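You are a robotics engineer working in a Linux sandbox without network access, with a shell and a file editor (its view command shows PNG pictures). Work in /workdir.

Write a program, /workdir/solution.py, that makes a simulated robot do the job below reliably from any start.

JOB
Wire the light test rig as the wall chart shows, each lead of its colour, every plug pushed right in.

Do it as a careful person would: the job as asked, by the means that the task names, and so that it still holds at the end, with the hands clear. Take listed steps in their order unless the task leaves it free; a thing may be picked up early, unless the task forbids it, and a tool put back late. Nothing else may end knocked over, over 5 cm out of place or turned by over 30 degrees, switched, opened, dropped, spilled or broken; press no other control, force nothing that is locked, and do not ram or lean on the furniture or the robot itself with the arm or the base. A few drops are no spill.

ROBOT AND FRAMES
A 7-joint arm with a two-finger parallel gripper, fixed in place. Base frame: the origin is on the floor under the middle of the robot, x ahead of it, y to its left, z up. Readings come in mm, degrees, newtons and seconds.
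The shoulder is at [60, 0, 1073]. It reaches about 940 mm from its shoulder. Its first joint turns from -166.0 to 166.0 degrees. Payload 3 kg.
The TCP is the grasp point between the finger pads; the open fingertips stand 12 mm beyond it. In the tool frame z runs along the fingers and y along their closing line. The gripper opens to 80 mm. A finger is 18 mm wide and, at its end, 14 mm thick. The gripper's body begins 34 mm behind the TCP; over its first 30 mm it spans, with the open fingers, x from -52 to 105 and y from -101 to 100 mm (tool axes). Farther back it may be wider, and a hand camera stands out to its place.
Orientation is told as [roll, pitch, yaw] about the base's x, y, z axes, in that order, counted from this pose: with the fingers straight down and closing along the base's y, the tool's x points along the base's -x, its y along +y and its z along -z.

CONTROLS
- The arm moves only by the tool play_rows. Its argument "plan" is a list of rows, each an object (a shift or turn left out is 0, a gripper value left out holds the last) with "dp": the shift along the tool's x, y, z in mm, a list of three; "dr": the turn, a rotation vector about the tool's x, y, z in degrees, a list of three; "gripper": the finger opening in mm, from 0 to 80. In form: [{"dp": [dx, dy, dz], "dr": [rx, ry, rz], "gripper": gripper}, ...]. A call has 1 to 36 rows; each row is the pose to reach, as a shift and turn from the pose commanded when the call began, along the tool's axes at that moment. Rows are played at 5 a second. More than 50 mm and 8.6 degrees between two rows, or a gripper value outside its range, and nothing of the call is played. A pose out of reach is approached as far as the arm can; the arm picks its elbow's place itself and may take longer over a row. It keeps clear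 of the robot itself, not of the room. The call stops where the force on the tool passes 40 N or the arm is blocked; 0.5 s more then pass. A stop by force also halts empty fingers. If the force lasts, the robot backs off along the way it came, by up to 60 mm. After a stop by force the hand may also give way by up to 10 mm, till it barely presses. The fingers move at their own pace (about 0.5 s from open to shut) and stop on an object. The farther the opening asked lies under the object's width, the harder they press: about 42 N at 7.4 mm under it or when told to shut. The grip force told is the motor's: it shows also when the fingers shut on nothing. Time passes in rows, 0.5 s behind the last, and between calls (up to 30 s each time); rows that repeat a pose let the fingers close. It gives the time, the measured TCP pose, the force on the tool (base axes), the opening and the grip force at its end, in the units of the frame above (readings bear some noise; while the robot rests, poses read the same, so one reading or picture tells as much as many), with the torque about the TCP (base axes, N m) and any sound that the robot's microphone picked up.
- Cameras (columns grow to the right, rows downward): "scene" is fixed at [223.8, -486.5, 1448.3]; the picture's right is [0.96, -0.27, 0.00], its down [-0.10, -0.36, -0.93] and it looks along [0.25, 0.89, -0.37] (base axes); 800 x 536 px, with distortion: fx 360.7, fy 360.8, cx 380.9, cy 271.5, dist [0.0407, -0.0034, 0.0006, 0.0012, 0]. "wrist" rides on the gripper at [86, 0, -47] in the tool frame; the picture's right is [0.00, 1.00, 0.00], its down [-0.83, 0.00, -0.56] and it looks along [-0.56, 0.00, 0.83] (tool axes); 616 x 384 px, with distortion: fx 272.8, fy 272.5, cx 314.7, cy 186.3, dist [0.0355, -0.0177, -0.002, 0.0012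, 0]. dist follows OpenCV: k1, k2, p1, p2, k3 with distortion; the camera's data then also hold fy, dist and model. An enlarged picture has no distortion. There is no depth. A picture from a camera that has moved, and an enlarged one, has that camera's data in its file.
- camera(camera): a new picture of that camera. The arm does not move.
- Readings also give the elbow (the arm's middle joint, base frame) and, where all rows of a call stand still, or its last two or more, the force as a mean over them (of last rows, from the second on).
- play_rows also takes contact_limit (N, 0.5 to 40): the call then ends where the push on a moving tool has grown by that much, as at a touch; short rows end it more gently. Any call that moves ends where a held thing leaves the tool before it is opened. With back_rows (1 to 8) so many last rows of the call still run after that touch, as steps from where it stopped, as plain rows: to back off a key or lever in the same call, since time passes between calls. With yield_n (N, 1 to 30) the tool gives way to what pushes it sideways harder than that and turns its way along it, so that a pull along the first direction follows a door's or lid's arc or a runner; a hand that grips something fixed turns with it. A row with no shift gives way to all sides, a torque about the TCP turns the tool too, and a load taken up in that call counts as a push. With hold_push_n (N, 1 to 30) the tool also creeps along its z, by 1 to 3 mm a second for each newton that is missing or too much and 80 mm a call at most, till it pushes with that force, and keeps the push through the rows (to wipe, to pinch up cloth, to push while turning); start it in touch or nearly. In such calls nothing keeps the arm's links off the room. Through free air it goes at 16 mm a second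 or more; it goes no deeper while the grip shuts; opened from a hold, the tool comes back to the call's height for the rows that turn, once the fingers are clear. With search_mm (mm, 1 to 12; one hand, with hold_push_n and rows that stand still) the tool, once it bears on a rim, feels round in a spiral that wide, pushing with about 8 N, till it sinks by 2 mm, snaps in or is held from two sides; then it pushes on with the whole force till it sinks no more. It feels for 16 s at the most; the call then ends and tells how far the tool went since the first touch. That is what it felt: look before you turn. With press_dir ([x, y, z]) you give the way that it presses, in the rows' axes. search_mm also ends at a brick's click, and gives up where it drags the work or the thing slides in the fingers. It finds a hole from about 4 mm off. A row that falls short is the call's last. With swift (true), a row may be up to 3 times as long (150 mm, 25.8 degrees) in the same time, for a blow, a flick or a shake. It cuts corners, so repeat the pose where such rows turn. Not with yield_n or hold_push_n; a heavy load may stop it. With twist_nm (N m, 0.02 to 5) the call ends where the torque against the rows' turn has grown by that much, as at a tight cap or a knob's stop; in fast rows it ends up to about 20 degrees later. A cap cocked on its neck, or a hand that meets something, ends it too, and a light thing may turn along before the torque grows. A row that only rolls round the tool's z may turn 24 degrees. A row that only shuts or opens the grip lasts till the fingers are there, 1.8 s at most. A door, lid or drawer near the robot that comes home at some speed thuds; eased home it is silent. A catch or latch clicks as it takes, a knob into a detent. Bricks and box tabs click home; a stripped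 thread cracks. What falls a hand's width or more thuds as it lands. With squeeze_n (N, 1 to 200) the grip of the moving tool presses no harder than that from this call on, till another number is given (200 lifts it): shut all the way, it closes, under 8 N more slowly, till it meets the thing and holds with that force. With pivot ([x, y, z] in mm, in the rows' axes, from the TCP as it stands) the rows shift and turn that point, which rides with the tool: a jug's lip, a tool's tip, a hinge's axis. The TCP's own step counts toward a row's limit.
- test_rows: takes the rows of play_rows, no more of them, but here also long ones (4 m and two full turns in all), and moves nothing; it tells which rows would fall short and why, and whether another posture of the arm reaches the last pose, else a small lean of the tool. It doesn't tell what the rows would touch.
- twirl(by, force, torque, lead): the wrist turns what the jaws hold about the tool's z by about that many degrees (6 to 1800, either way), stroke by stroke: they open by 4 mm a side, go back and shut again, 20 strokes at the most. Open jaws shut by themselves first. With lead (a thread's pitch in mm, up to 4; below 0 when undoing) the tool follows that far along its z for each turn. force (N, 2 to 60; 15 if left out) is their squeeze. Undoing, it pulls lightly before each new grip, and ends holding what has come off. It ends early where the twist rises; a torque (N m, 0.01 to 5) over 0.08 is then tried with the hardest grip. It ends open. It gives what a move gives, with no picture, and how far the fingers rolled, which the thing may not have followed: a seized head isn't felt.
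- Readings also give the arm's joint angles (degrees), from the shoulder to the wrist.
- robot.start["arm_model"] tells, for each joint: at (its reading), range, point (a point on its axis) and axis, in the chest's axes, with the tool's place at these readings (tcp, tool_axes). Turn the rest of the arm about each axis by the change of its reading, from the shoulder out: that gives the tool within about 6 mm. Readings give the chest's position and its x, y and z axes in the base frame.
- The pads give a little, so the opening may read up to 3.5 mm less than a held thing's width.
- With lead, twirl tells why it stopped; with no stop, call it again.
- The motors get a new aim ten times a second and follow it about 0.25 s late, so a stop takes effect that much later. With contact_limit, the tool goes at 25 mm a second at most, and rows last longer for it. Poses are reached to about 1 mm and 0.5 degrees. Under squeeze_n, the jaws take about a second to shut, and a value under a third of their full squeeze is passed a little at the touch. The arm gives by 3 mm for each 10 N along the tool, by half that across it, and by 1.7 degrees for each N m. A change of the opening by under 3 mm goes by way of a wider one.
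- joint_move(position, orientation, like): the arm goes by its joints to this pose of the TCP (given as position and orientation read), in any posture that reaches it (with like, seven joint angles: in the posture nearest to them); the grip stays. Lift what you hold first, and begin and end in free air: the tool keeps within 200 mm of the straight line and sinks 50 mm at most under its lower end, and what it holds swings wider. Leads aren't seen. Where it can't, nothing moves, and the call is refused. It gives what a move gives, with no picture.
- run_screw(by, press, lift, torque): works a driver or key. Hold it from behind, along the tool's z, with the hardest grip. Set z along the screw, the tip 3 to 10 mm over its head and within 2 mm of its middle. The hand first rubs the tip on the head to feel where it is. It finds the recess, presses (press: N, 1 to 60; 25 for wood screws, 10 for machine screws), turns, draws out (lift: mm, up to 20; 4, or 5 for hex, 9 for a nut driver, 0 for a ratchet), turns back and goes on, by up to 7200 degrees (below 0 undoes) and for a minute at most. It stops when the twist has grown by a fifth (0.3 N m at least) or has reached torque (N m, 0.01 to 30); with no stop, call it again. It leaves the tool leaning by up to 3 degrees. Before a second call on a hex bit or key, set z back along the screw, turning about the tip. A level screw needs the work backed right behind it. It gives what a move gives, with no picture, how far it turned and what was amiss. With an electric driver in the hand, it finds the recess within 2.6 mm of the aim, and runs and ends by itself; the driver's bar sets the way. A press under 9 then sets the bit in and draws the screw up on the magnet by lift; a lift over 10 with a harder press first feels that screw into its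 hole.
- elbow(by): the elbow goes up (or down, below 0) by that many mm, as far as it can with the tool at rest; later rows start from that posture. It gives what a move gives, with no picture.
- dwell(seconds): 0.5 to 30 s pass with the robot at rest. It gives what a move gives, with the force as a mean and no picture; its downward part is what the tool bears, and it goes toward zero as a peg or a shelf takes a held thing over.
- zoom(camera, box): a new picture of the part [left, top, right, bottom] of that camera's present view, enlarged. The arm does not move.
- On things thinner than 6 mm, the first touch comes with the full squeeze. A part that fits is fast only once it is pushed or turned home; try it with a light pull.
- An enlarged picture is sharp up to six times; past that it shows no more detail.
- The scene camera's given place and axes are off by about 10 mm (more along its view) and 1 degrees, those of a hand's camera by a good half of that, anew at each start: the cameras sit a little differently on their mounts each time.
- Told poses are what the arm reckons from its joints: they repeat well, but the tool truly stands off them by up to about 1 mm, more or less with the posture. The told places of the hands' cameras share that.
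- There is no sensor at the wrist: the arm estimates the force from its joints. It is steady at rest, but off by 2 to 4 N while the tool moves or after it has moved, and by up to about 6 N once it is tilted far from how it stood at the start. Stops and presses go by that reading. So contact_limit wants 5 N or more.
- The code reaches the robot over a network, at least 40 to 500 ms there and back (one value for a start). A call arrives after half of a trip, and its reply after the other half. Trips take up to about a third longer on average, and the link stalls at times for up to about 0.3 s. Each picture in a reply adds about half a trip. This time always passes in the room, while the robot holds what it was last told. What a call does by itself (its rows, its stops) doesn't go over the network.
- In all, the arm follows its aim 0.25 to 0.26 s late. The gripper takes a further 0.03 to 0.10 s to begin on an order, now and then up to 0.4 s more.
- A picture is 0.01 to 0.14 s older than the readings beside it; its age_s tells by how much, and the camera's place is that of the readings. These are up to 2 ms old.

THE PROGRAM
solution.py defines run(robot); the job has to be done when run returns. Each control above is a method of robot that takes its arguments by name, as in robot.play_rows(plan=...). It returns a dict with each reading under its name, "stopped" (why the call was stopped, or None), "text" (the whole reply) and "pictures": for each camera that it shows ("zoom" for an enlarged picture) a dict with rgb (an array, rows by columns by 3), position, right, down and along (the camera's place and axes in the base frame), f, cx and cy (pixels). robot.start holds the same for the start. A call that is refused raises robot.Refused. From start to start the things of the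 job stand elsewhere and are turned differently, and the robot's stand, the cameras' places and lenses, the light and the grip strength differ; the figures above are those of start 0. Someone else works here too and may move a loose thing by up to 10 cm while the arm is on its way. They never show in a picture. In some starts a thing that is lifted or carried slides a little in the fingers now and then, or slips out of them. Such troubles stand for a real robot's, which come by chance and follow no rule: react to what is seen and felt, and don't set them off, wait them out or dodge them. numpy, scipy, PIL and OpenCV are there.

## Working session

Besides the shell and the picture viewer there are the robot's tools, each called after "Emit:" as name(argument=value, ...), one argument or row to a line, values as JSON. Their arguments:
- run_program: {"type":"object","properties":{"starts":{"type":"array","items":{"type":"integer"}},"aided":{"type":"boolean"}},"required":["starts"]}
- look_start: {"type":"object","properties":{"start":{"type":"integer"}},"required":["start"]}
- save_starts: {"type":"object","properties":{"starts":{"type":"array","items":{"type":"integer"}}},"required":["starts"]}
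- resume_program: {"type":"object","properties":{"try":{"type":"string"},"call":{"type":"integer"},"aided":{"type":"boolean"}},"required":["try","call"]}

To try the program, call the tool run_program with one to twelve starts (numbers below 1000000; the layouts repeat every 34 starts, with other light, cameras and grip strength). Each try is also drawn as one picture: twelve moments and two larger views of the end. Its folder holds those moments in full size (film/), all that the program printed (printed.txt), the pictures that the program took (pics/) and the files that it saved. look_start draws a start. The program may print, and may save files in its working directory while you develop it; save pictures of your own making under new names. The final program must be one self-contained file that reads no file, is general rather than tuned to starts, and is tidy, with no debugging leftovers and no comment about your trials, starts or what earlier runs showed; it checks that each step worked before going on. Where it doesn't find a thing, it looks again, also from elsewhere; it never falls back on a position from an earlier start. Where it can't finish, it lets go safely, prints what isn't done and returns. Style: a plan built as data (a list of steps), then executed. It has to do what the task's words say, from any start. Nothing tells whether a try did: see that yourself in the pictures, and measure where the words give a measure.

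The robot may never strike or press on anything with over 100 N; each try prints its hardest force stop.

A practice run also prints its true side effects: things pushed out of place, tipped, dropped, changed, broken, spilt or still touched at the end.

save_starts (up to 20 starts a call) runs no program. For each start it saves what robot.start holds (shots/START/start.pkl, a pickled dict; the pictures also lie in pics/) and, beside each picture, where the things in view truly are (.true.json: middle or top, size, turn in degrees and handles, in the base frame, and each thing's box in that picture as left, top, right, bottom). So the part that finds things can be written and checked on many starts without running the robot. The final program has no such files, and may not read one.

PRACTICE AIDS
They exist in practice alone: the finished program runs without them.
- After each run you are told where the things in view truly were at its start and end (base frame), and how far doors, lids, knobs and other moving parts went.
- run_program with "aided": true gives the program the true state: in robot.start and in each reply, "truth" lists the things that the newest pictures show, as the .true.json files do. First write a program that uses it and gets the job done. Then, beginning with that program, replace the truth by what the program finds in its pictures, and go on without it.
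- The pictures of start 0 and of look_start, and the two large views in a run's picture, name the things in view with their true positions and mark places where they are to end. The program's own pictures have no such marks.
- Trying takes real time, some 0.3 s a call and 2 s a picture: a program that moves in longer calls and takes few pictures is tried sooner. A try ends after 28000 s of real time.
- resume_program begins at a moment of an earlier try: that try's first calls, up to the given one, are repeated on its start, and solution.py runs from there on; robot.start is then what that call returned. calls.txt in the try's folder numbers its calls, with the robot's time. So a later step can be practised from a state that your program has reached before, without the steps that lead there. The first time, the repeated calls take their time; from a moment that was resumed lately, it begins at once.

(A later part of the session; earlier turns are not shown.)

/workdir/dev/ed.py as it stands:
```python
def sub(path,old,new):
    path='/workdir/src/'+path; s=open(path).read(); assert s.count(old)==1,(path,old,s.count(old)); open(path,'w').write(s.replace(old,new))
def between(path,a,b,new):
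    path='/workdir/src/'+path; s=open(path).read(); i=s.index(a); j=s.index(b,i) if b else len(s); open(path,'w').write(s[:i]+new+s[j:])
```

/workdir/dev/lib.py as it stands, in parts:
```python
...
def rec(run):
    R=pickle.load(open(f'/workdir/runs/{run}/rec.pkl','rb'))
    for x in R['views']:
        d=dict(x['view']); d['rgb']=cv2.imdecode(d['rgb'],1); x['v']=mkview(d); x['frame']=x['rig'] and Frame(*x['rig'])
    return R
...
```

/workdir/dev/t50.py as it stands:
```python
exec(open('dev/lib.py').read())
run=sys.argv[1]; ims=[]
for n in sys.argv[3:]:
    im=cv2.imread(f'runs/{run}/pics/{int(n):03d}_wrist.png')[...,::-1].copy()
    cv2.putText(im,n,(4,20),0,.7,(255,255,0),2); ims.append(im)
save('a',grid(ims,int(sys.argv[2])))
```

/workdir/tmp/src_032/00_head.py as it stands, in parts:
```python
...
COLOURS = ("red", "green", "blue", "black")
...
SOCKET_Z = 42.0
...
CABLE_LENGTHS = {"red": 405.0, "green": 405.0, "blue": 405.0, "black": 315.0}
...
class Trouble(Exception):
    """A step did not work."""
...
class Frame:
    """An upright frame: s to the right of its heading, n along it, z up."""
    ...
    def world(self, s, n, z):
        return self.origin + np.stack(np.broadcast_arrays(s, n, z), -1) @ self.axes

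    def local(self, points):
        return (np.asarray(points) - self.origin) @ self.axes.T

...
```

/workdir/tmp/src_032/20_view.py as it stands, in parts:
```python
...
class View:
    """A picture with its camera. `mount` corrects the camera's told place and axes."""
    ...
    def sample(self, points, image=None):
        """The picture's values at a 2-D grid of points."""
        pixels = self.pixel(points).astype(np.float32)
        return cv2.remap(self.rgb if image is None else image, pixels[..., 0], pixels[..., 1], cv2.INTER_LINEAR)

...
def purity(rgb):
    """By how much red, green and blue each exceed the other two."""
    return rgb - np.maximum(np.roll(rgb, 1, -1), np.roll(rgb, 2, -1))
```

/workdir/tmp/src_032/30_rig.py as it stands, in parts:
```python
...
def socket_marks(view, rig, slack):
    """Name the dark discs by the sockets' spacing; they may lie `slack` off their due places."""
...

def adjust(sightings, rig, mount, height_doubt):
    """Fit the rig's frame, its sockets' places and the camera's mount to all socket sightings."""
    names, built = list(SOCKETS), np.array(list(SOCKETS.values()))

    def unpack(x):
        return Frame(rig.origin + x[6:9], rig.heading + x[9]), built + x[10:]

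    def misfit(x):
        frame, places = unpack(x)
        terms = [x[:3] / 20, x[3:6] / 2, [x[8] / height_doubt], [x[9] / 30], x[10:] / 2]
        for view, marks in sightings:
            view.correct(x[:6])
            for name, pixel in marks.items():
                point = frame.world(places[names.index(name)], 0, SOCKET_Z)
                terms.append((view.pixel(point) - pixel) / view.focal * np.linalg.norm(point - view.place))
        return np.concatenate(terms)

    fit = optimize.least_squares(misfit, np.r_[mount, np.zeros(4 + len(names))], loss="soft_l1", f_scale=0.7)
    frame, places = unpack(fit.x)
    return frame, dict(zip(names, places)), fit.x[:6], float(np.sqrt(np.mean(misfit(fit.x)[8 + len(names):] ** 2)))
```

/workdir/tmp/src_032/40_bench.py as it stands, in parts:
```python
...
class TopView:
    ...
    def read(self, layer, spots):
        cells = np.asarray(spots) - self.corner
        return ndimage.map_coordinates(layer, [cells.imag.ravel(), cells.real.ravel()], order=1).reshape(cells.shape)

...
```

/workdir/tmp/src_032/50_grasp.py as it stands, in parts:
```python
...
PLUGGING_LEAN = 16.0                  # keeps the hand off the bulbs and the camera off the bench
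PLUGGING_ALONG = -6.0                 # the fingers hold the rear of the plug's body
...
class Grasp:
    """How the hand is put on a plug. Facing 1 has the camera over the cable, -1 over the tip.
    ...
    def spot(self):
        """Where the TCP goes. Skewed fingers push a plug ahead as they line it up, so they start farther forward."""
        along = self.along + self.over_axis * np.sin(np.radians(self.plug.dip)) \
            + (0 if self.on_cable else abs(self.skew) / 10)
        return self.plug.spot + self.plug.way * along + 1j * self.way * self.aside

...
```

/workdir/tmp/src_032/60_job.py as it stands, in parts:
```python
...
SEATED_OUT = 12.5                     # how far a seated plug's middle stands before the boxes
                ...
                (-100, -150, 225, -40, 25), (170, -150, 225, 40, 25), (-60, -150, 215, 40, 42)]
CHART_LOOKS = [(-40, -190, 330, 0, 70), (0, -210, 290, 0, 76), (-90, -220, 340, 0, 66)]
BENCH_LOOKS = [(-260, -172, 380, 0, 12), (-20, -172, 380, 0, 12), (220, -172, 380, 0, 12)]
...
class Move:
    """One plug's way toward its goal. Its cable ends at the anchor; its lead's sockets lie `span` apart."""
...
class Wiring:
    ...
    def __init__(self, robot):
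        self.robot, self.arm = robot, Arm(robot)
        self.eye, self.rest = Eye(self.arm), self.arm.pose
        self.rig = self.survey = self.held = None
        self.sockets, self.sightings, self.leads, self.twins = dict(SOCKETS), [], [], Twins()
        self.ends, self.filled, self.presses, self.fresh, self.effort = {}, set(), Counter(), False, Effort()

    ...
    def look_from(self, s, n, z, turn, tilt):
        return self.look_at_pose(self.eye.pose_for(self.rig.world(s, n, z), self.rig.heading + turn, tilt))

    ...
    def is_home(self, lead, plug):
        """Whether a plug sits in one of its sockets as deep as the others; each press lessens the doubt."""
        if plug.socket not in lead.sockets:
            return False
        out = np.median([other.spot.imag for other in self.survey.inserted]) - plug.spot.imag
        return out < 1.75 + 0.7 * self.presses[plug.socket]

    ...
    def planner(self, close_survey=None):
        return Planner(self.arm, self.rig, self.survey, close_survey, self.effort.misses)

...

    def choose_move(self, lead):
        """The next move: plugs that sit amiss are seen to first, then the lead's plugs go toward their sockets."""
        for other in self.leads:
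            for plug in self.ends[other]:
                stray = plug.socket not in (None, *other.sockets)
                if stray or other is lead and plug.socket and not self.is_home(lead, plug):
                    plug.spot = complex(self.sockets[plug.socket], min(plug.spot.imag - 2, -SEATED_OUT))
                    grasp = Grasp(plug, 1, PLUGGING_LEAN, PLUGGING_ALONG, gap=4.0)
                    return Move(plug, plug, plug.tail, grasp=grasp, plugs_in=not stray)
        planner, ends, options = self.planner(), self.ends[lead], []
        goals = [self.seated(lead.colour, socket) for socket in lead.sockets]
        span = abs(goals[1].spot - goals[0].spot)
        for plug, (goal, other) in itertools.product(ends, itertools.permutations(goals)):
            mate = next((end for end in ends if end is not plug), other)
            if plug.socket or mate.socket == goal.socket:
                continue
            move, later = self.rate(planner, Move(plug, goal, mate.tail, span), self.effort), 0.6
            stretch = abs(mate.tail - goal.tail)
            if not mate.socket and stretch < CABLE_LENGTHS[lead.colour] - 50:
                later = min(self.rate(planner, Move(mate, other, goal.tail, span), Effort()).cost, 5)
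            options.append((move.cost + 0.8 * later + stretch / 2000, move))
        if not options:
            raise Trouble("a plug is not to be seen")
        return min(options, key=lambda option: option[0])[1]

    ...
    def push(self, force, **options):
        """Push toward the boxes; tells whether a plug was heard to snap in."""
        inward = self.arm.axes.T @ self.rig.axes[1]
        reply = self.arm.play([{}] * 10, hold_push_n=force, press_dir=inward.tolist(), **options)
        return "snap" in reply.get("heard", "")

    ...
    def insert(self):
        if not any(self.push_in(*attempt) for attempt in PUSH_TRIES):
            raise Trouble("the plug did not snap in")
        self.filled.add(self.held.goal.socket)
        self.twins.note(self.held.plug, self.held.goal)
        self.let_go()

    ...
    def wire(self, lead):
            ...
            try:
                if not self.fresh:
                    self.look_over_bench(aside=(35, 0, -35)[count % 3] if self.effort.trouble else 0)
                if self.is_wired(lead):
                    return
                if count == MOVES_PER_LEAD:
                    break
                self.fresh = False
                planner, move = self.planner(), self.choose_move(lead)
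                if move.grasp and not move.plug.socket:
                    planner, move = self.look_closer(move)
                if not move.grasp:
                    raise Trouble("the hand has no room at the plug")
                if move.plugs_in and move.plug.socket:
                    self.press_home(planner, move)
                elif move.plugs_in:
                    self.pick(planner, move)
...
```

View /workdir/tmp/a.png

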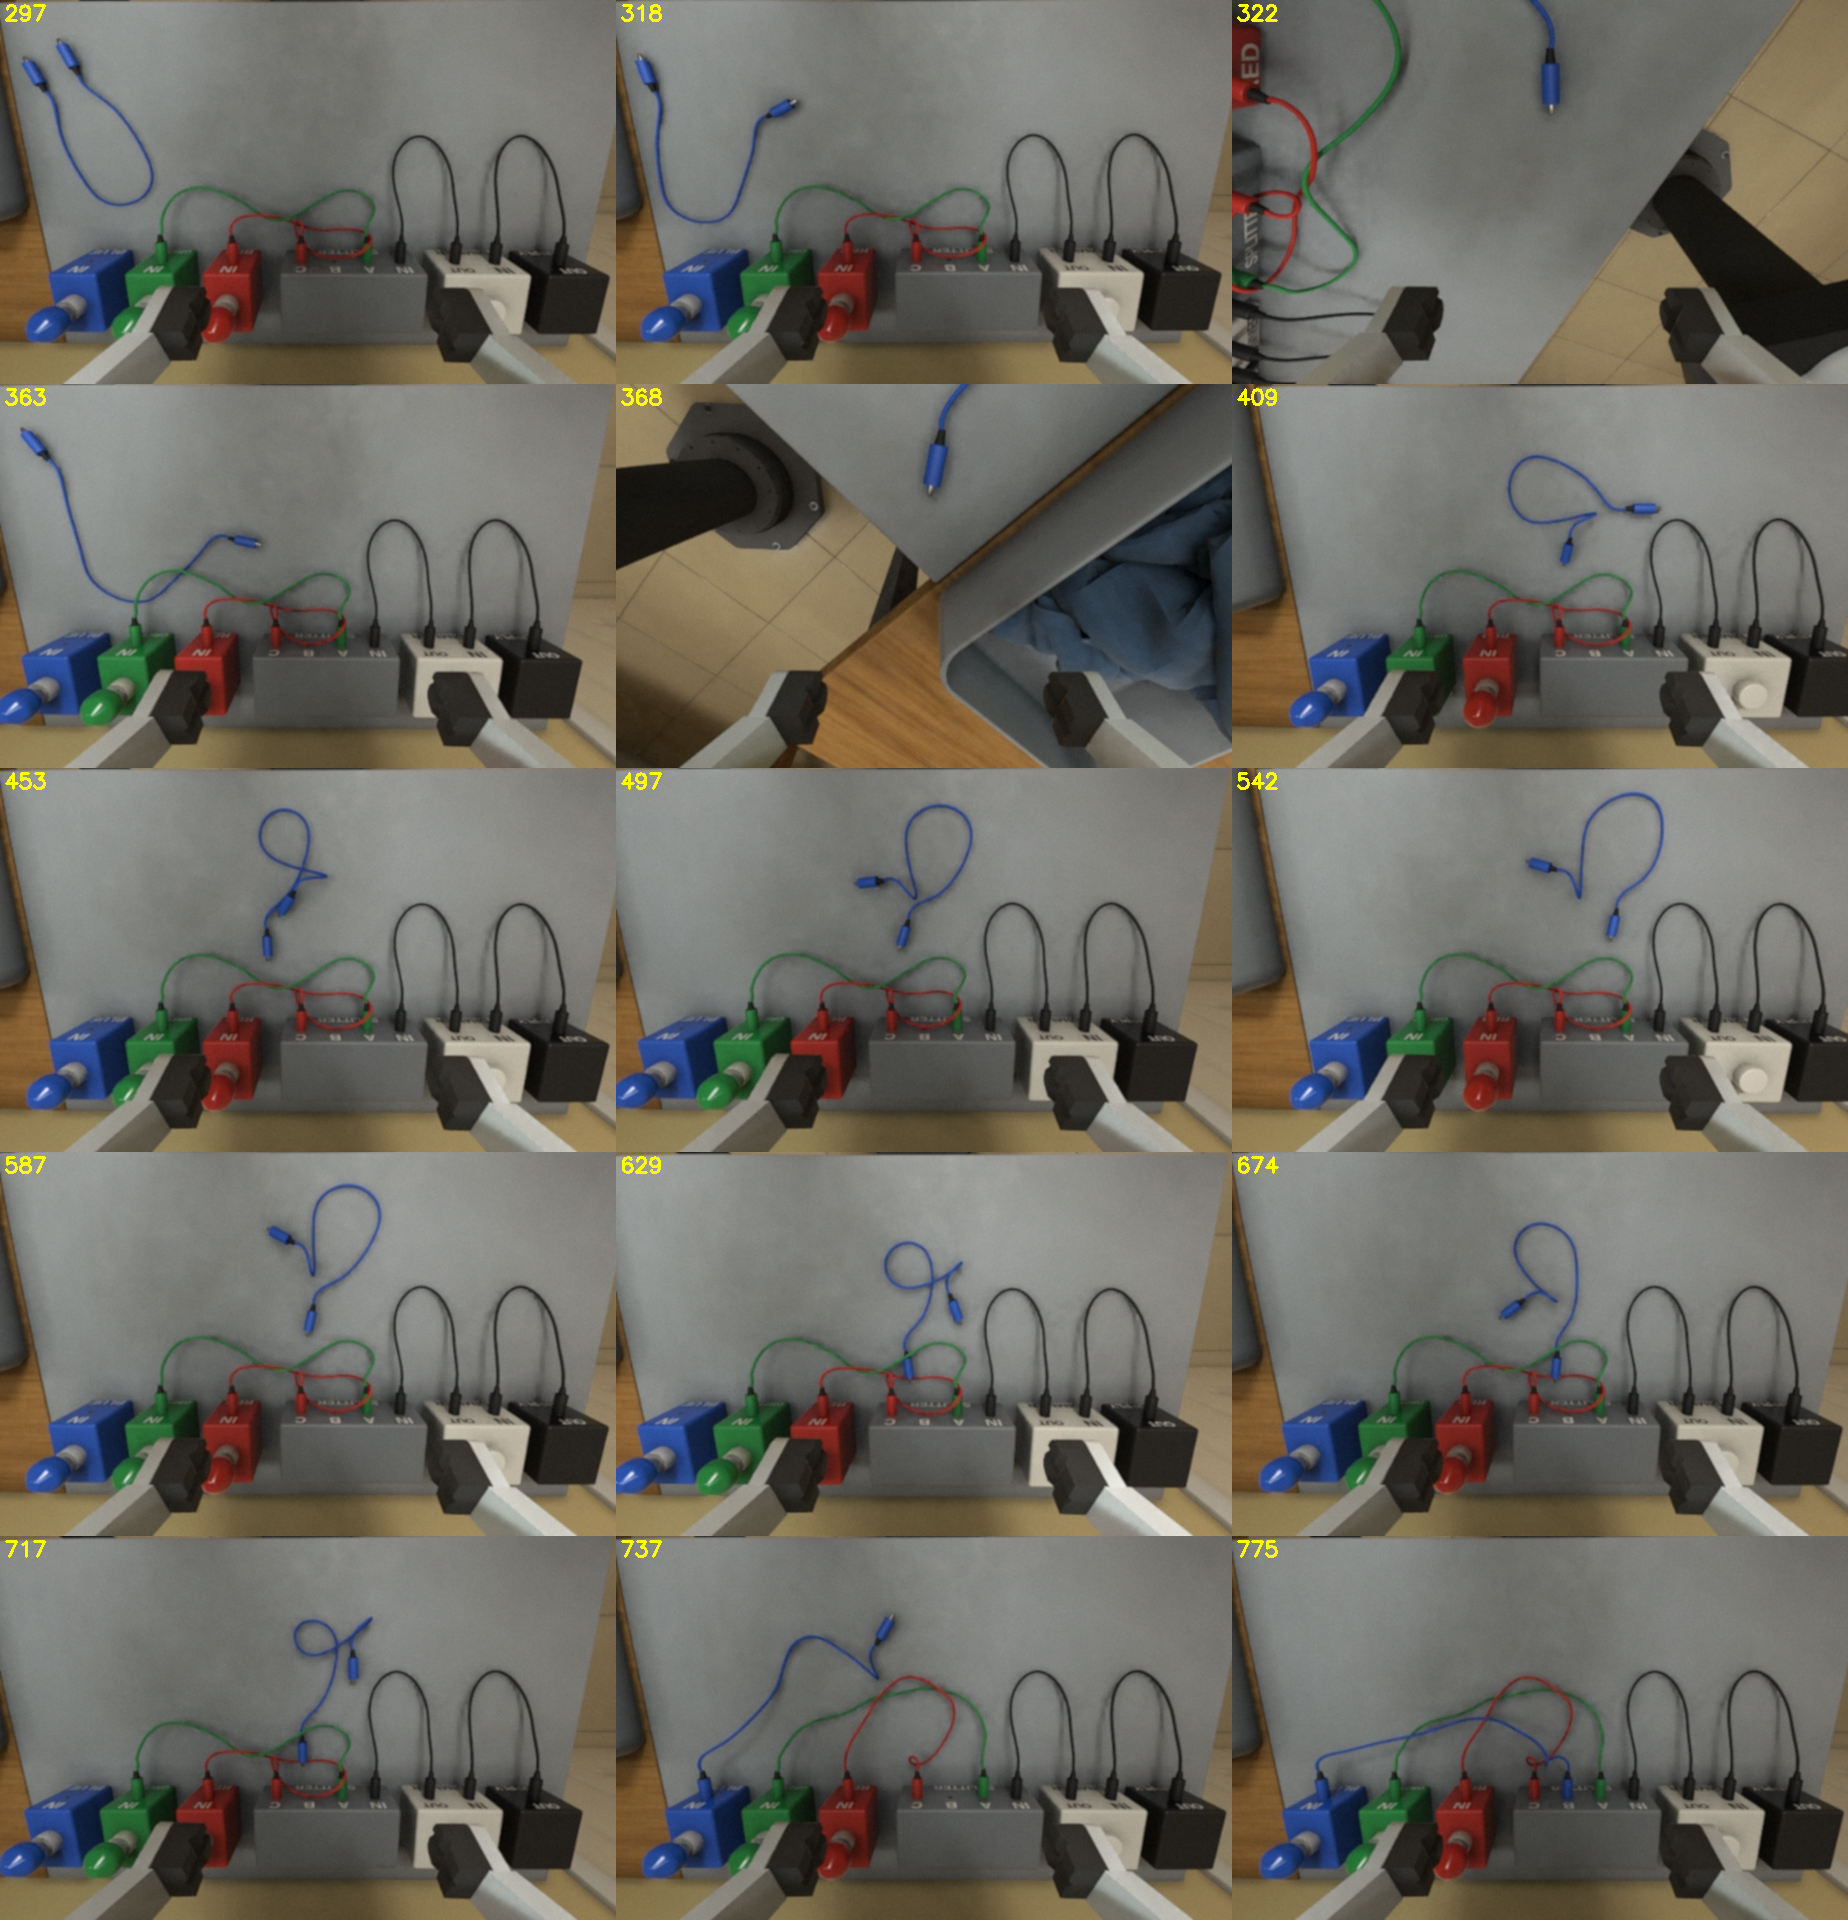

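```bash
cd /workdir && python3 dev/t50.py 032_start196 3 222 246 251 273 277 279 295 297 324 413 415 457 591 593 721 && cat dev/mk5.py dev/build.sh && sed -n 1,200p dev/extra1.py
```

```text
import pickle,sys,glob
C=[]
for run,s in (('028_start141',187),('028_start160',-256),('027_start128',-44)):
    R=pickle.load(open(f'/workdir/runs/{run}/rec.pkl','rb')); C.append((R['rig'][0].tolist(),float(R['rig'][1]),s))
src=''.join(open(f).read() for f in sorted(glob.glob('/workdir/src/*.py')))
open('/workdir/solution.py','w').write(src+'\n'+open('/workdir/dev/ex5.py').read().replace('CASELIST',repr(C)).replace('FAR',sys.argv[1]).replace('HIGH',sys.argv[2]))
#!/bin/bash
cd /workdir
if [ "$1" = clean ]; then cat src/*.py > solution.py; else
(cat src/*.py; python - "$1" <<'P'
import sys
print(open('dev/debug.py').read().replace('EXTRA',open(sys.argv[1]).read() if sys.argv[1] else ''))
P
) > solution.py; fi
python -m py_compile solution.py && wc -l solution.py
_mv=Arm.move
def _move(self,*w,**k):
    job=CTX['job']
    if CTX['stack'][-1:]==['push_in'] and k.get('contact_limit'):
        job.eye.view_of(job.robot.zoom(camera='wrist',box=[234,284,394,384])['pictures']['zoom'])
        tcp=job.rig.local(self.pose.place)
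        log(f'   HELD v{len(REC["views"])-1}',[(t[4:],np.round(np.array(t[1:4])-tcp,1).tolist()) for t in _truth(job,job.robot.truth) if np.linalg.norm(np.array(t[1:4])-tcp)<25])
    return _mv(self,*w,**k)
Arm.move=_move
```

View /workdir/tmp/a.png

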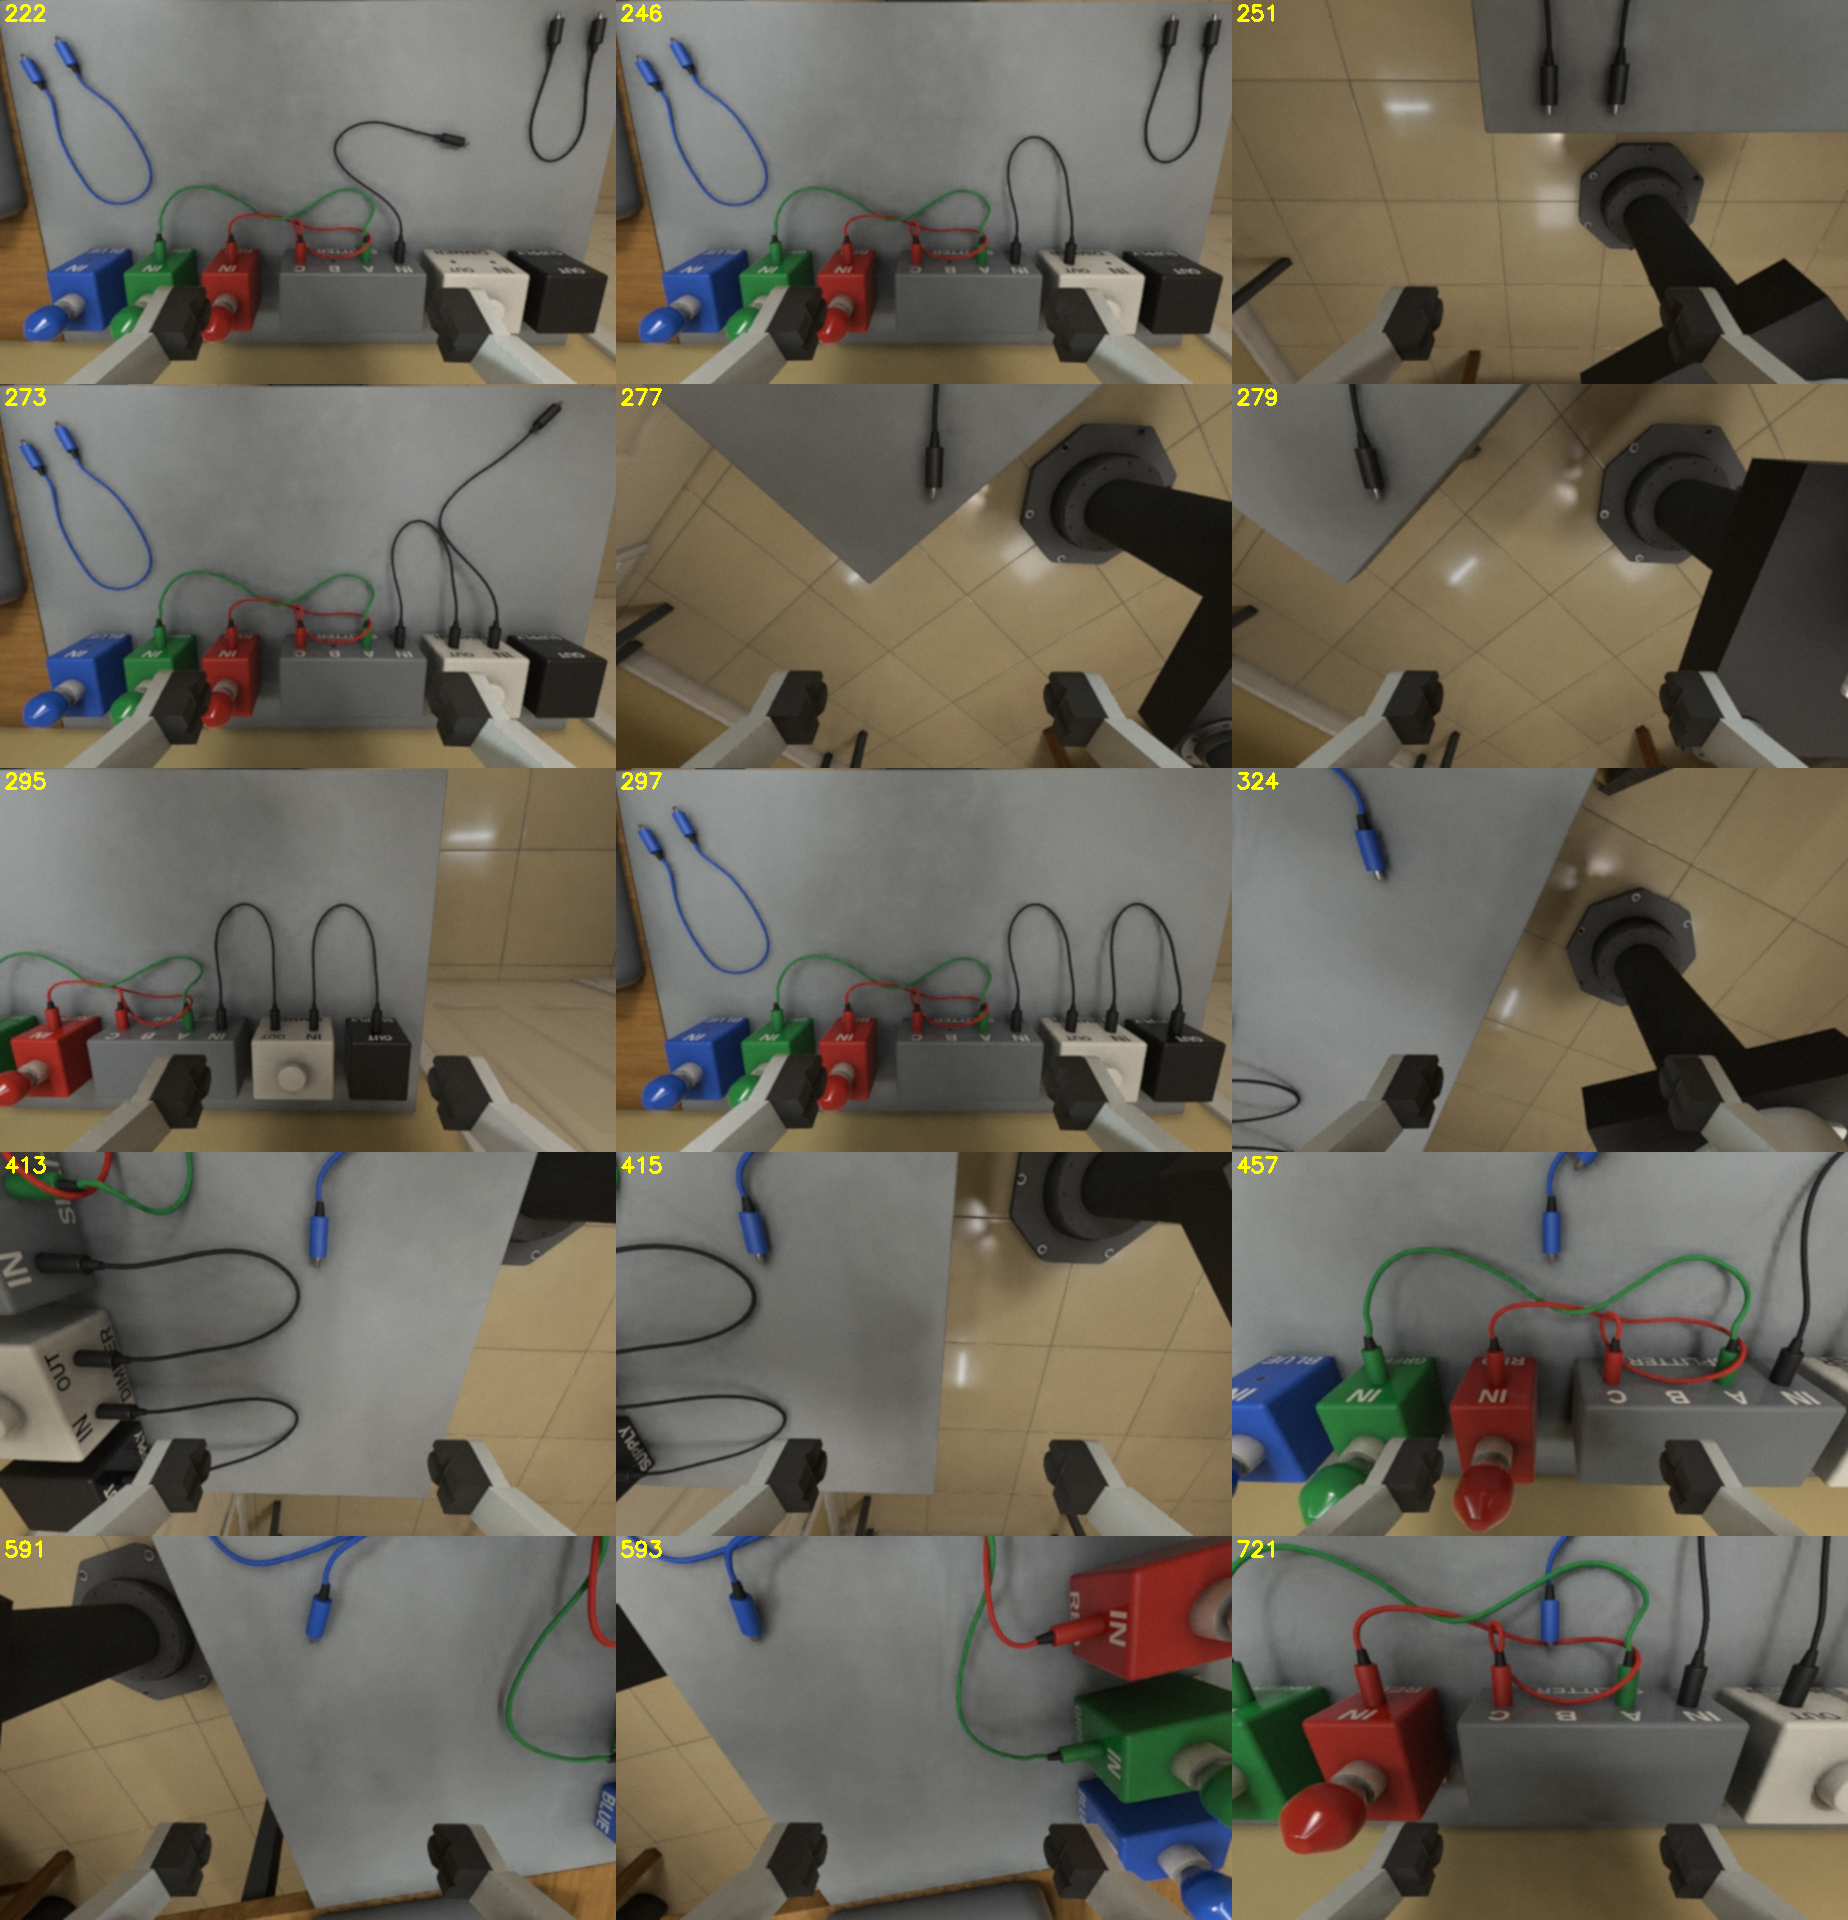

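```bash
cd /workdir && cat dev/ex5.py; cat dev/debug.py; cat runs/032_start196/pics/005_wrist.json; sed -n 1,40p runs/032_start196/calls.txt; cat dev/ed.py
```

```text
def run(robot):
    arm=Arm(robot); CASES=CASELIST
    origin,heading,s=min(CASES,key=lambda c:np.linalg.norm(Frame(np.array(c[0]),c[1]).world(c[2],-63,49)-arm.pose.place))
    rig=Frame(np.array(origin),heading); inward=rig.axes[1]
    home=Pose(rig.world(s,-18.5,49.6),arm.pose.heading+wrap(heading-arm.pose.heading),16)
    def at(n,z): return replace(home,place=rig.world(s,n,z))
    far=FAR if s>-200 else -240
    arm.move(at(-80,HIGH),at(far,HIGH),step=25); robot.camera(camera='wrist')
    arm.move(at(-83,HIGH),home.shifted(-35*inward+20*UP),step=25)
    arm.move(home.shifted(-22*inward),step=15)
    im=robot.zoom(camera='wrist',box=[234,284,394,384])['pictures']['zoom']['rgb']; cv2.imwrite('z.png',np.asarray(im)[...,::-1])
    arm.move(home.shifted(4*inward),step=2.5,contact_limit=6)
    for f in (20,26):
        r=arm.play([{}]*10,hold_push_n=f,press_dir=(arm.axes.T@inward).tolist(),search_mm=5); print(f,r.get('heard'),rig.local(arm.pose.place).round(1))
        if r.get('heard'): break


import pickle, functools, time, traceback
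_run=run; LOG=open('log.txt','w'); REC=dict(views=[],events=[]); CTX=dict(job=None,stack=[])
def log(*a):
    print(*a,file=LOG); LOG.flush()
def _c(z): return f"({z.real:.0f},{z.imag:.0f})"
def _plug(p): return f"{p.colour[0] if p.colour!='black' else 'k'}{_c(p.spot)}@{np.angle(p.way/1j,deg=True):.0f}"
def _truth(job,truth):
    out=[]
    for t in truth or []:
        if 'plug' in t['name']:
            s,n,z=job.rig.local(t['centre']); out.append((t['name'].split()[0],round(float(s),1),round(float(n),1),round(float(z),1),round(wrap(t['yaw']+90-job.rig.heading)),t.get('tilt')))
    return out
class Spy:
    def __init__(s,robot): s.r=robot; s.start=robot.start; s.Refused=robot.Refused; s.k=0; s.truth=None
    def __getattr__(s,name):
        def call(**kw):
            r=getattr(s.r,name)(**kw); s.k+=1; job=CTX['job']
            if 'truth' in r and r.get('pictures'): s.truth=r['truth']
            if name not in('camera','zoom') and job and job.rig:
                p=job.rig.local(r['position']); opts={k:v for k,v in kw.items() if k not in('plan','press_dir')}
                f=np.array(r.get('mean force',r['ft_force']))@job.rig.axes.T
                extra={k:v for k,v in r.items() if k in('heard','the tool went since the first touch')}
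                log(f"   #{s.k} t{r['clock']:.0f} {'/'.join(CTX['stack'][1:])} {name[:4]}{len(kw.get('plan',[]))} {opts or ''} at {p[0]:.1f},{p[1]:.1f},{p[2]:.1f} w{r['gripper_width']:.1f} f{np.round(f)} q{np.round(r['joint angles']).astype(int)}",r['stopped'] or '',extra or '')
                if kw.get('hold_push_n'): log('      TEXT',r['text'].replace('\n',' | '))
            return r
        return call
def traced(cls,name,after=None,before=None):
    f=getattr(cls,name)
    @functools.wraps(f)
    def g(self,*a,**k):
        CTX['job']=self; CTX['stack'].append(name)
        try:
            if before: before(self,*a)
            r=f(self,*a,**k)
            if after: after(self,r,*a)
            return r
        except Trouble as e:
            log('TROUBLE in',name,e); raise
        finally: CTX['stack'].pop()
    setattr(cls,name,g)
_vo=Eye.view_of
def _view_of(self,picture):
    v=_vo(self,picture); job=CTX['job']
    if True:
        d=dict(v.__dict__); d['rgb']=cv2.imencode('.png',v.rgb)[1]
        REC['views'].append(dict(view=d,stack=list(CTX['stack']),k=job.robot.k,rig=job.rig and (job.rig.origin,job.rig.heading),seated=list(job.filled),sockets=dict(job.sockets),truth=job.robot.truth,held=job.held and {**job.held.grasp.__dict__,'plug':job.held.plug.__dict__}))
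    return v
Eye.view_of=_view_of
def _check(job):
    T=[t for t in job.robot.truth or [] if 'black' in t['name']]
    return ''
def a_survey(job,r,*a): log(f"SURVEY v{len(REC['views'])-1}",*[_plug(p)+f":{p.likeness:.2f}" for p in sorted(job.survey.loose,key=lambda p:p.spot.real)],'| IN',*[f"{p.socket[:3]}{p.socket[-2:]}:{p.likeness:.1f},{p.spot.imag+12.5:.0f}" for p in job.survey.inserted],'| TW',*[round(g[0]-job.twins.guesses[0][0]) for g in job.twins.guesses[1:]],_check(job))
def a_move(job,m,lead,*a):
    g=m.grasp; log('MOVE',m.goal.socket,'PLUG' if m.plugs_in else 'SHIFT',f"cost {m.cost:.2f} swing {m.swing:.0f}",g and f'{_plug(g.plug)} f{g.facing} {_c(complex(g.along))} a{g.aside} k{g.skew} g{g.gap} l{g.lift} d{g.plug.dip}')
for n in ('find_rig','find_sockets','read_chart','wire','pick','carry','lay_down','let_go','insert','push_in','press_home','look_from_aside','recover','rise','inspect','tug','check_seat','check_hold','lower'):
    if hasattr(Wiring,n): traced(Wiring,n)
traced(Wiring,'handiest_order',lambda job,r:log('NOTE order',[l.sockets[1] for l in r]))
traced(Wiring,'feel_bench',lambda job,r:log('RIG',job.rig,job.eye.mount.round(2)))
traced(Wiring,'look_over_bench',a_survey); traced(Wiring,'choose_move',a_move); traced(Wiring,'look_closer',lambda job,r,*a:(LOG.write(f'  v{len(REC["views"])-1} '),a_move(job,r[1],None)))
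_dip=TopView.dip
def _dip2(self,side,plug):
    d=_dip(self,side,plug); job=CTX['job']; T=[t for t in _truth(job,job.robot.truth) if abs(complex(t[1],t[2])-plug.spot)<10]
    log('   DIP',d,'true',[(t[5],t[3]) for t in T],'base',round(abs(side.nadir-self.nadir))); return d
TopView.dip=_dip2
EXTRA
def run(robot):
    try: _run(Spy(robot))
    except Exception: log(traceback.format_exc()); print(traceback.format_exc())
    finally:
        job=CTX['job']; REC['rig']=(job.rig.origin,job.rig.heading); REC['sockets']=job.sockets
        pickle.dump(REC,open('rec.pkl','wb'))
{"position": [532.3, 308.6, 954.7], "right": [-0.7671, 0.6415, 0.0023], "down": [0.4608, 0.5485, 0.6977], "along": [0.4464, 0.5362, -0.7164], "f": 272.8, "cx": 314.7, "cy": 186.3, "fy": 272.5, "dist": [0.0355, -0.0177, -0.002, 0.0012, 0], "model": "radial", "age_s": 0.039}1 2.9 s play_rows
2 3.2 s camera
3 5.5 s play_rows
4 5.8 s camera
5 10.1 s play_rows
6 10.4 s camera
7 13.1 s play_rows
8 13.4 s camera
9 15.9 s play_rows
10 16.2 s camera
11 20.2 s play_rows
12 20.5 s camera
13 23.3 s play_rows
14 23.6 s camera
15 26.5 s play_rows
16 26.8 s camera
17 30.2 s play_rows
18 30.4 s camera
19 33.1 s play_rows
20 33.4 s camera
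21 36.2 s play_rows
22 36.4 s camera
23 40.9 s play_rows
24 45.3 s play_rows
25 47.1 s play_rows
26 49.9 s play_rows
27 50.1 s camera
28 52.7 s play_rows
29 53.1 s camera
30 55.8 s play_rows
31 56.1 s camera
32 61.2 s play_rows
33 61.5 s camera
34 64.6 s play_rows
35 67.5 s play_rows
36 69.3 s play_rows
37 71.5 s play_rows
38 76.5 s play_rows
39 78.5 s play_rows
40 80.9 s play_rows
def sub(path,old,new):
    path='/workdir/src/'+path; s=open(path).read(); assert s.count(old)==1,(path,old,s.count(old)); open(path,'w').write(s.replace(old,new))
def between(path,a,b,new):
    path='/workdir/src/'+path; s=open(path).read(); i=s.index(a); j=s.index(b,i) if b else len(s); open(path,'w').write(s[:i]+new+s[j:])
```

```bash
cd /workdir && cat > dev/t51.py <<'E'
exec(open('dev/lib.py').read())
def load(run,n,mount=None):
    d=json.load(open(f'runs/{run}/pics/{n:03d}_wrist.json')); d['rgb']=cv2.imread(f'runs/{run}/pics/{n:03d}_wrist.png')[...,::-1].copy()
    v=View(d,mount)
    seat_axes=Rotation.from_matrix([[0,1,0],[-0.83,0,-0.56],[-0.56,0,0.83]]).as_matrix()
    axes=v.told_axes.T@seat_axes
    v.hand=(v.told_place-axes@np.array([86,0,-47.]),axes,80.0)
    return v
if __name__=='__main__':
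    run='032_start196'
    rig=Frame(np.array([564.8,535.8,740.]),45.); S=[]; mount=np.zeros(6)
    for n in (5,7,10,12,15,17):
        v=load(run,n,mount); m=socket_marks(v,rig,25); print(n,len(m))
        if len(m)>=4:
            S.append((v,m)); rig,so,mount,mis=adjust(S,Frame(np.r_[rig.origin[:2],740.],rig.heading),mount,0.1)
    print(rig,so,mount,mis)
    pickle.dump((rig.origin.tolist(),float(rig.heading),{k:float(x) for k,x in so.items()},mount.tolist()),open('tmp/cal196.pkl','wb'))
    for n in (27,60,89,115,140,165,195,222,297,363,457,721):
        try: v=load(run,n,mount)
        except Exception as e: print(n,e); continue
        print(n,rig.local(v.place).round())
E
python3 dev/t51.py; python3 dev/t50.py 032_start196 3 037 062 091 118 140 165 195 168 144
```

```text
5 7
7 7
10 6
12 6
15 6
17 6
Frame(origin=array([566.06, 536.58, 740.  ]), heading=np.float64(44.98882510294056)) {'supply OUT': np.float64(-340.0), 'dimmer IN': np.float64(-255.95176685361122), 'dimmer OUT': np.float64(-203.9507552637897), 'splitter IN': np.float64(-131.96344177535462), 'splitter A': np.float64(-87.99138202706926), 'splitter B': np.float64(-44.03933534847236), 'splitter C': np.float64(-0.06681625586035285), 'red IN': np.float64(91.98064175598633), 'green IN': np.float64(187.0497020473516), 'blue IN': np.float64(281.93309028462386)} [-0.77 -1.41 -2.29 -0.16  0.28  0.13] 0.10684722187415369
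27 [ 221. -173.  382.]
60 [ 222. -173.  382.]
89 [ 220. -173.  383.]
115 [-258. -176.  382.]
140 [ -20. -174.  382.]
165 [ -19. -174.  382.]
195 [ -19. -174.  383.]
222 [ -19. -173.  382.]
297 [ -20. -174.  382.]
363 [ -54. -173.  382.]
457 [  50. -126.  227.]
721 [-32. -73. 227.]
```

View /workdir/tmp/a.png

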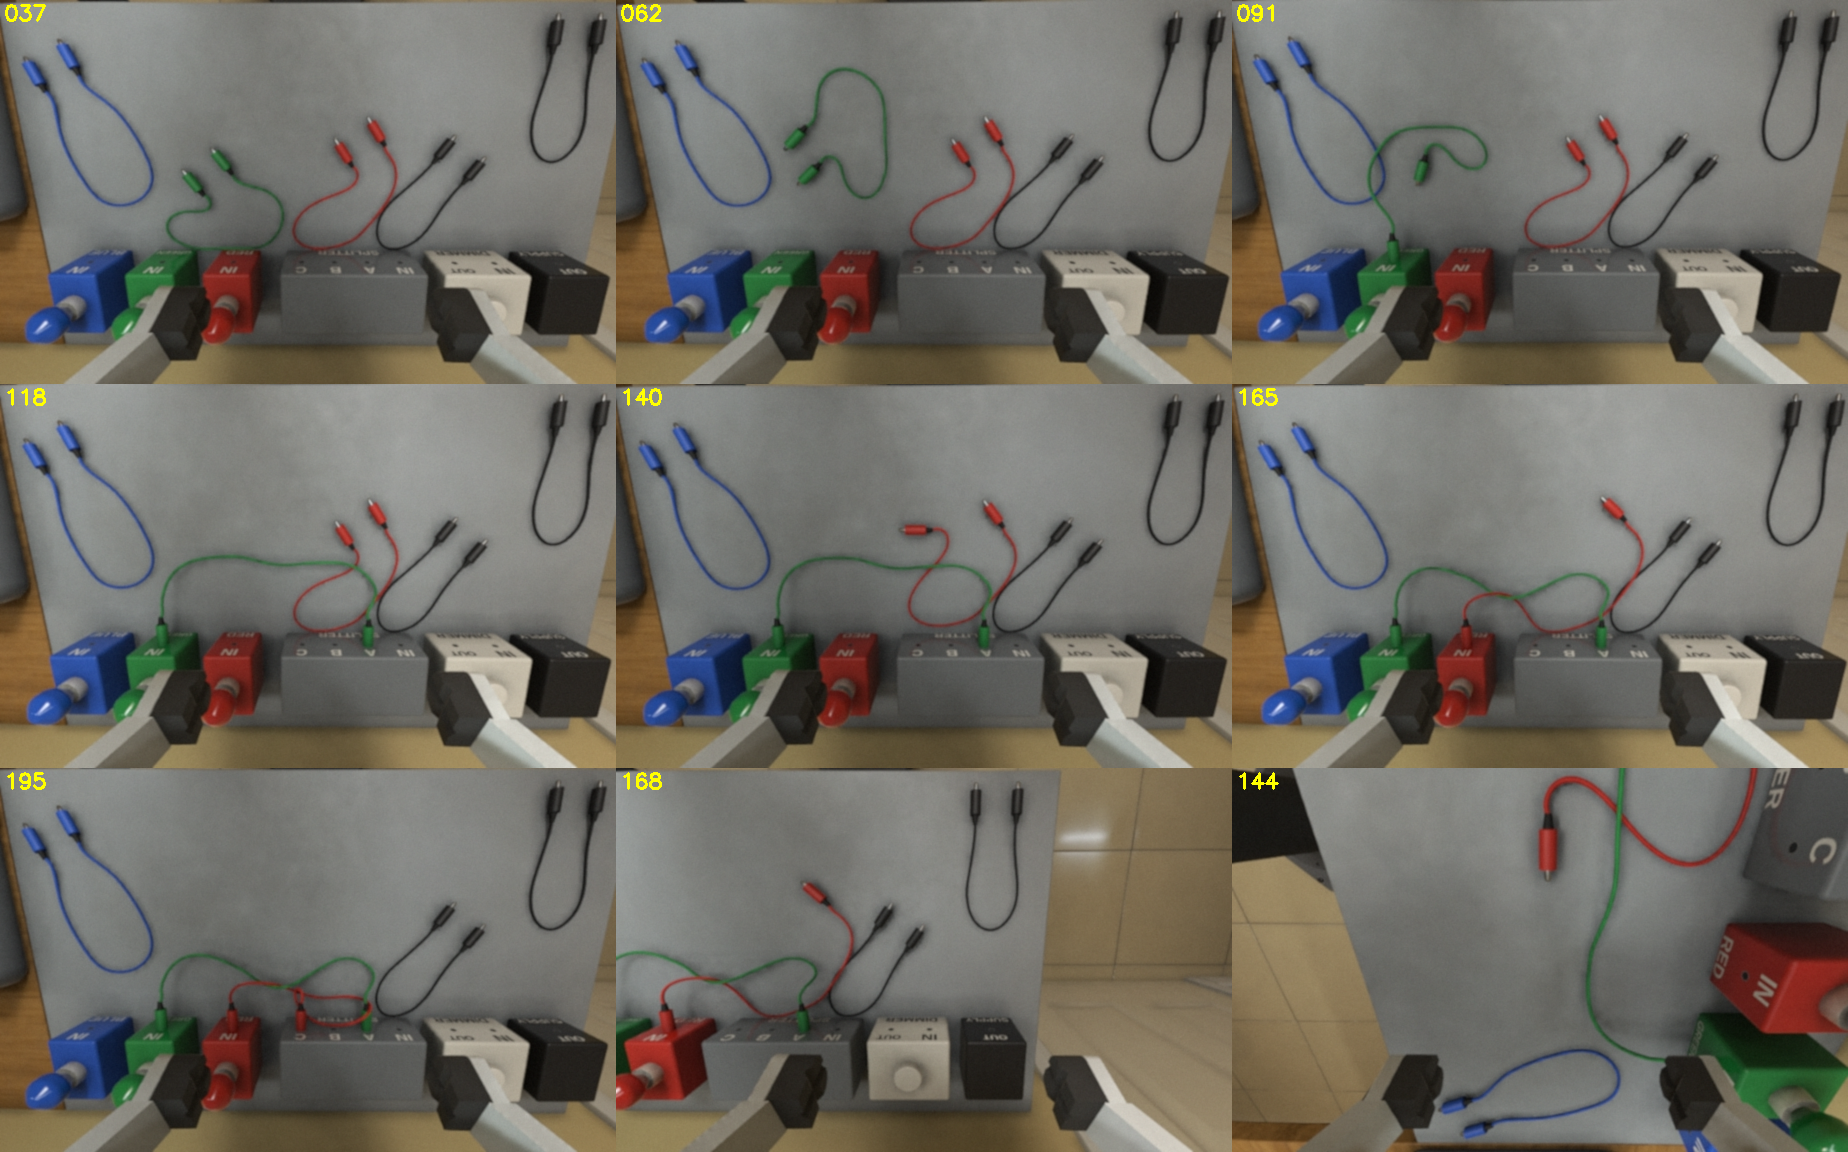

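```bash
cd /workdir && cat > tmp/e1.py <<'E'
exec(open('dev/ed.py').read())
sub('30_rig.py','''def adjust(sightings''','''def colours_before(view, rig, place):
    """The colours that show right before a socket, apart from the black of its own hole."""
    along, up = np.mgrid[-10:11, -10:11]
    rgb = view.sample(rig.world(place + along, -3, SOCKET_Z + up)).astype(np.float32)
    tinted, shade = purity(rgb) / (rgb + 15) > 0.22, rgb.max(-1)
    dark = (shade < 0.55 * np.median(shade)) & ~ndimage.binary_dilation(tinted.any(-1), iterations=2)
    shares = [*tinted.mean((0, 1)), dark.mean() - 0.08]
    return {colour for colour, share in zip(COLOURS, shares) if share > 0.08}


def adjust(sightings''')
sub('60_job.py','''        self.rig = self.survey = self.held = None
''','''        self.rig = self.survey = self.held = self.balked = None
''')
between('60_job.py','''    def choose_move(self, lead):''','''        planner, ends, options =''','''    def blocker(self, lead):
        """The seated plug of another lead whose cable is seen across a socket that has just balked a push."""
        goal, self.balked = self.balked, None
        if not goal:
            return None
        place = goal.spot.real
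        colours = colours_before(self.look_from(place, *MOUTH_LOOK), self.rig, place)
        return min((plug for other in self.leads for plug in self.ends[other]
                    if other is not lead and plug.socket and plug.colour in colours
                    and abs(plug.spot - goal.spot) < CABLE_LENGTHS[plug.colour] / 2),
                   key=lambda plug: abs(plug.spot - goal.spot), default=None)

    def mending_move(self, lead):
        """A move for a plug that sits amiss, or None. A loose one is pressed home; others are drawn out."""
        blocker = self.blocker(lead)
        for other in self.leads:
            for plug in self.ends[other]:
                unwanted = plug is blocker or plug.socket not in (None, *other.sockets)
                if unwanted or other is lead and plug.socket and not self.is_home(lead, plug):
                    plug.spot = complex(self.sockets[plug.socket], min(plug.spot.imag - 2, -SEATED_OUT))
                    mate = next((end for end in self.ends[other] if end is not plug), plug)
                    grasp = Grasp(plug, 1, PLUGGING_LEAN, PLUGGING_ALONG, gap=4.0)
                    return Move(plug, plug, mate.tail, grasp=grasp, plugs_in=not unwanted)
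        return None

    def choose_move(self, lead):
        """The handiest move that brings one of the lead's loose plugs toward its socket."""
''')
sub('60_job.py','''planner, move = self.planner(), self.choose_move(lead)''','''planner, move = self.planner(), self.mending_move(lead) or self.choose_move(lead)''')
sub('60_job.py','''            raise Trouble("the plug did not snap in")''','''            self.balked = self.held.goal
            raise Trouble("the plug did not snap in")''')
sub('60_job.py','''CHART_LOOKS =''','''MOUTH_LOOK = (-190, 180, 0, 46)
CHART_LOOKS =''')
E
python3 tmp/e1.py
cat > dev/t52.py <<'E'
exec(open('dev/t51.py').read().split("if __name__")[0])
o,h,so,mount=pickle.load(open('tmp/cal196.pkl','rb')); rig=Frame(np.array(o),h)
for n in (5,7,10,12,15,17,457,721,737):
    v=load('032_start196',n,np.array(mount)); print(n,{k:colours_before(v,rig,s) for k,s in so.items() if abs(rig.local(v.place)[0]-s)<170})
E
python3 dev/t52.py
cat > dev/t53.py <<'E'
exec(open('dev/lib.py').read())
from collections import Counter
C=Counter()
for d in sorted(glob.glob('runs/0[12][78]_start*/rec.pkl')):
    run=d.split('/')[1]; R=rec(run); rig=Frame(*R['rig'])
    V=[x for x in R['views'] if x['stack'][-1:]==['find_sockets']][:3]
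    for k,s in R['sockets'].items():
        x=min(V,key=lambda x:abs(rig.local(x['v'].place)[0]-s))
        c=colours_before(x['v'],rig,s); C[k,tuple(sorted(c))]+=1
for k in sorted(C): print(k,C[k])
E
python3 dev/t53.py
```

```text
5 {'splitter C': set(), 'red IN': {'red'}, 'green IN': {'green'}, 'blue IN': {'blue'}}
7 {'dimmer IN': set(), 'dimmer OUT': set(), 'splitter IN': set(), 'splitter A': set(), 'splitter B': set(), 'splitter C': set()}
10 {'supply OUT': set(), 'dimmer IN': set(), 'dimmer OUT': set(), 'splitter IN': set()}
12 {'dimmer IN': set(), 'dimmer OUT': set(), 'splitter IN': set(), 'splitter A': set(), 'splitter B': set(), 'splitter C': set()}
15 {'red IN': {'red'}, 'green IN': {'green'}, 'blue IN': {'blue'}}
17 {'dimmer OUT': set(), 'splitter IN': set(), 'splitter A': set(), 'splitter B': set(), 'splitter C': set(), 'red IN': set()}
457 {'splitter A': {'green', 'red'}, 'splitter B': {'red'}, 'splitter C': {'red'}, 'red IN': {'red'}, 'green IN': {'green'}}
721 {'splitter IN': set(), 'splitter A': {'green'}, 'splitter B': {'red'}, 'splitter C': {'red'}, 'red IN': {'red'}}
737 {'splitter IN': set(), 'splitter A': {'green'}, 'splitter B': set(), 'splitter C': {'red'}, 'red IN': {'red'}}
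('blue IN', ('blue',)) 36
('dimmer IN', ()) 36
('dimmer OUT', ()) 35
('dimmer OUT', ('black',)) 1
('green IN', ('blue', 'green')) 2
('green IN', ('green',)) 34
('red IN', ('red',)) 36
('splitter A', ()) 35
('splitter A', ('red',)) 1
('splitter B', ()) 36
('splitter C', ()) 36
('splitter IN', ()) 36
('supply OUT', ()) 34
('supply OUT', ('black',)) 2
```

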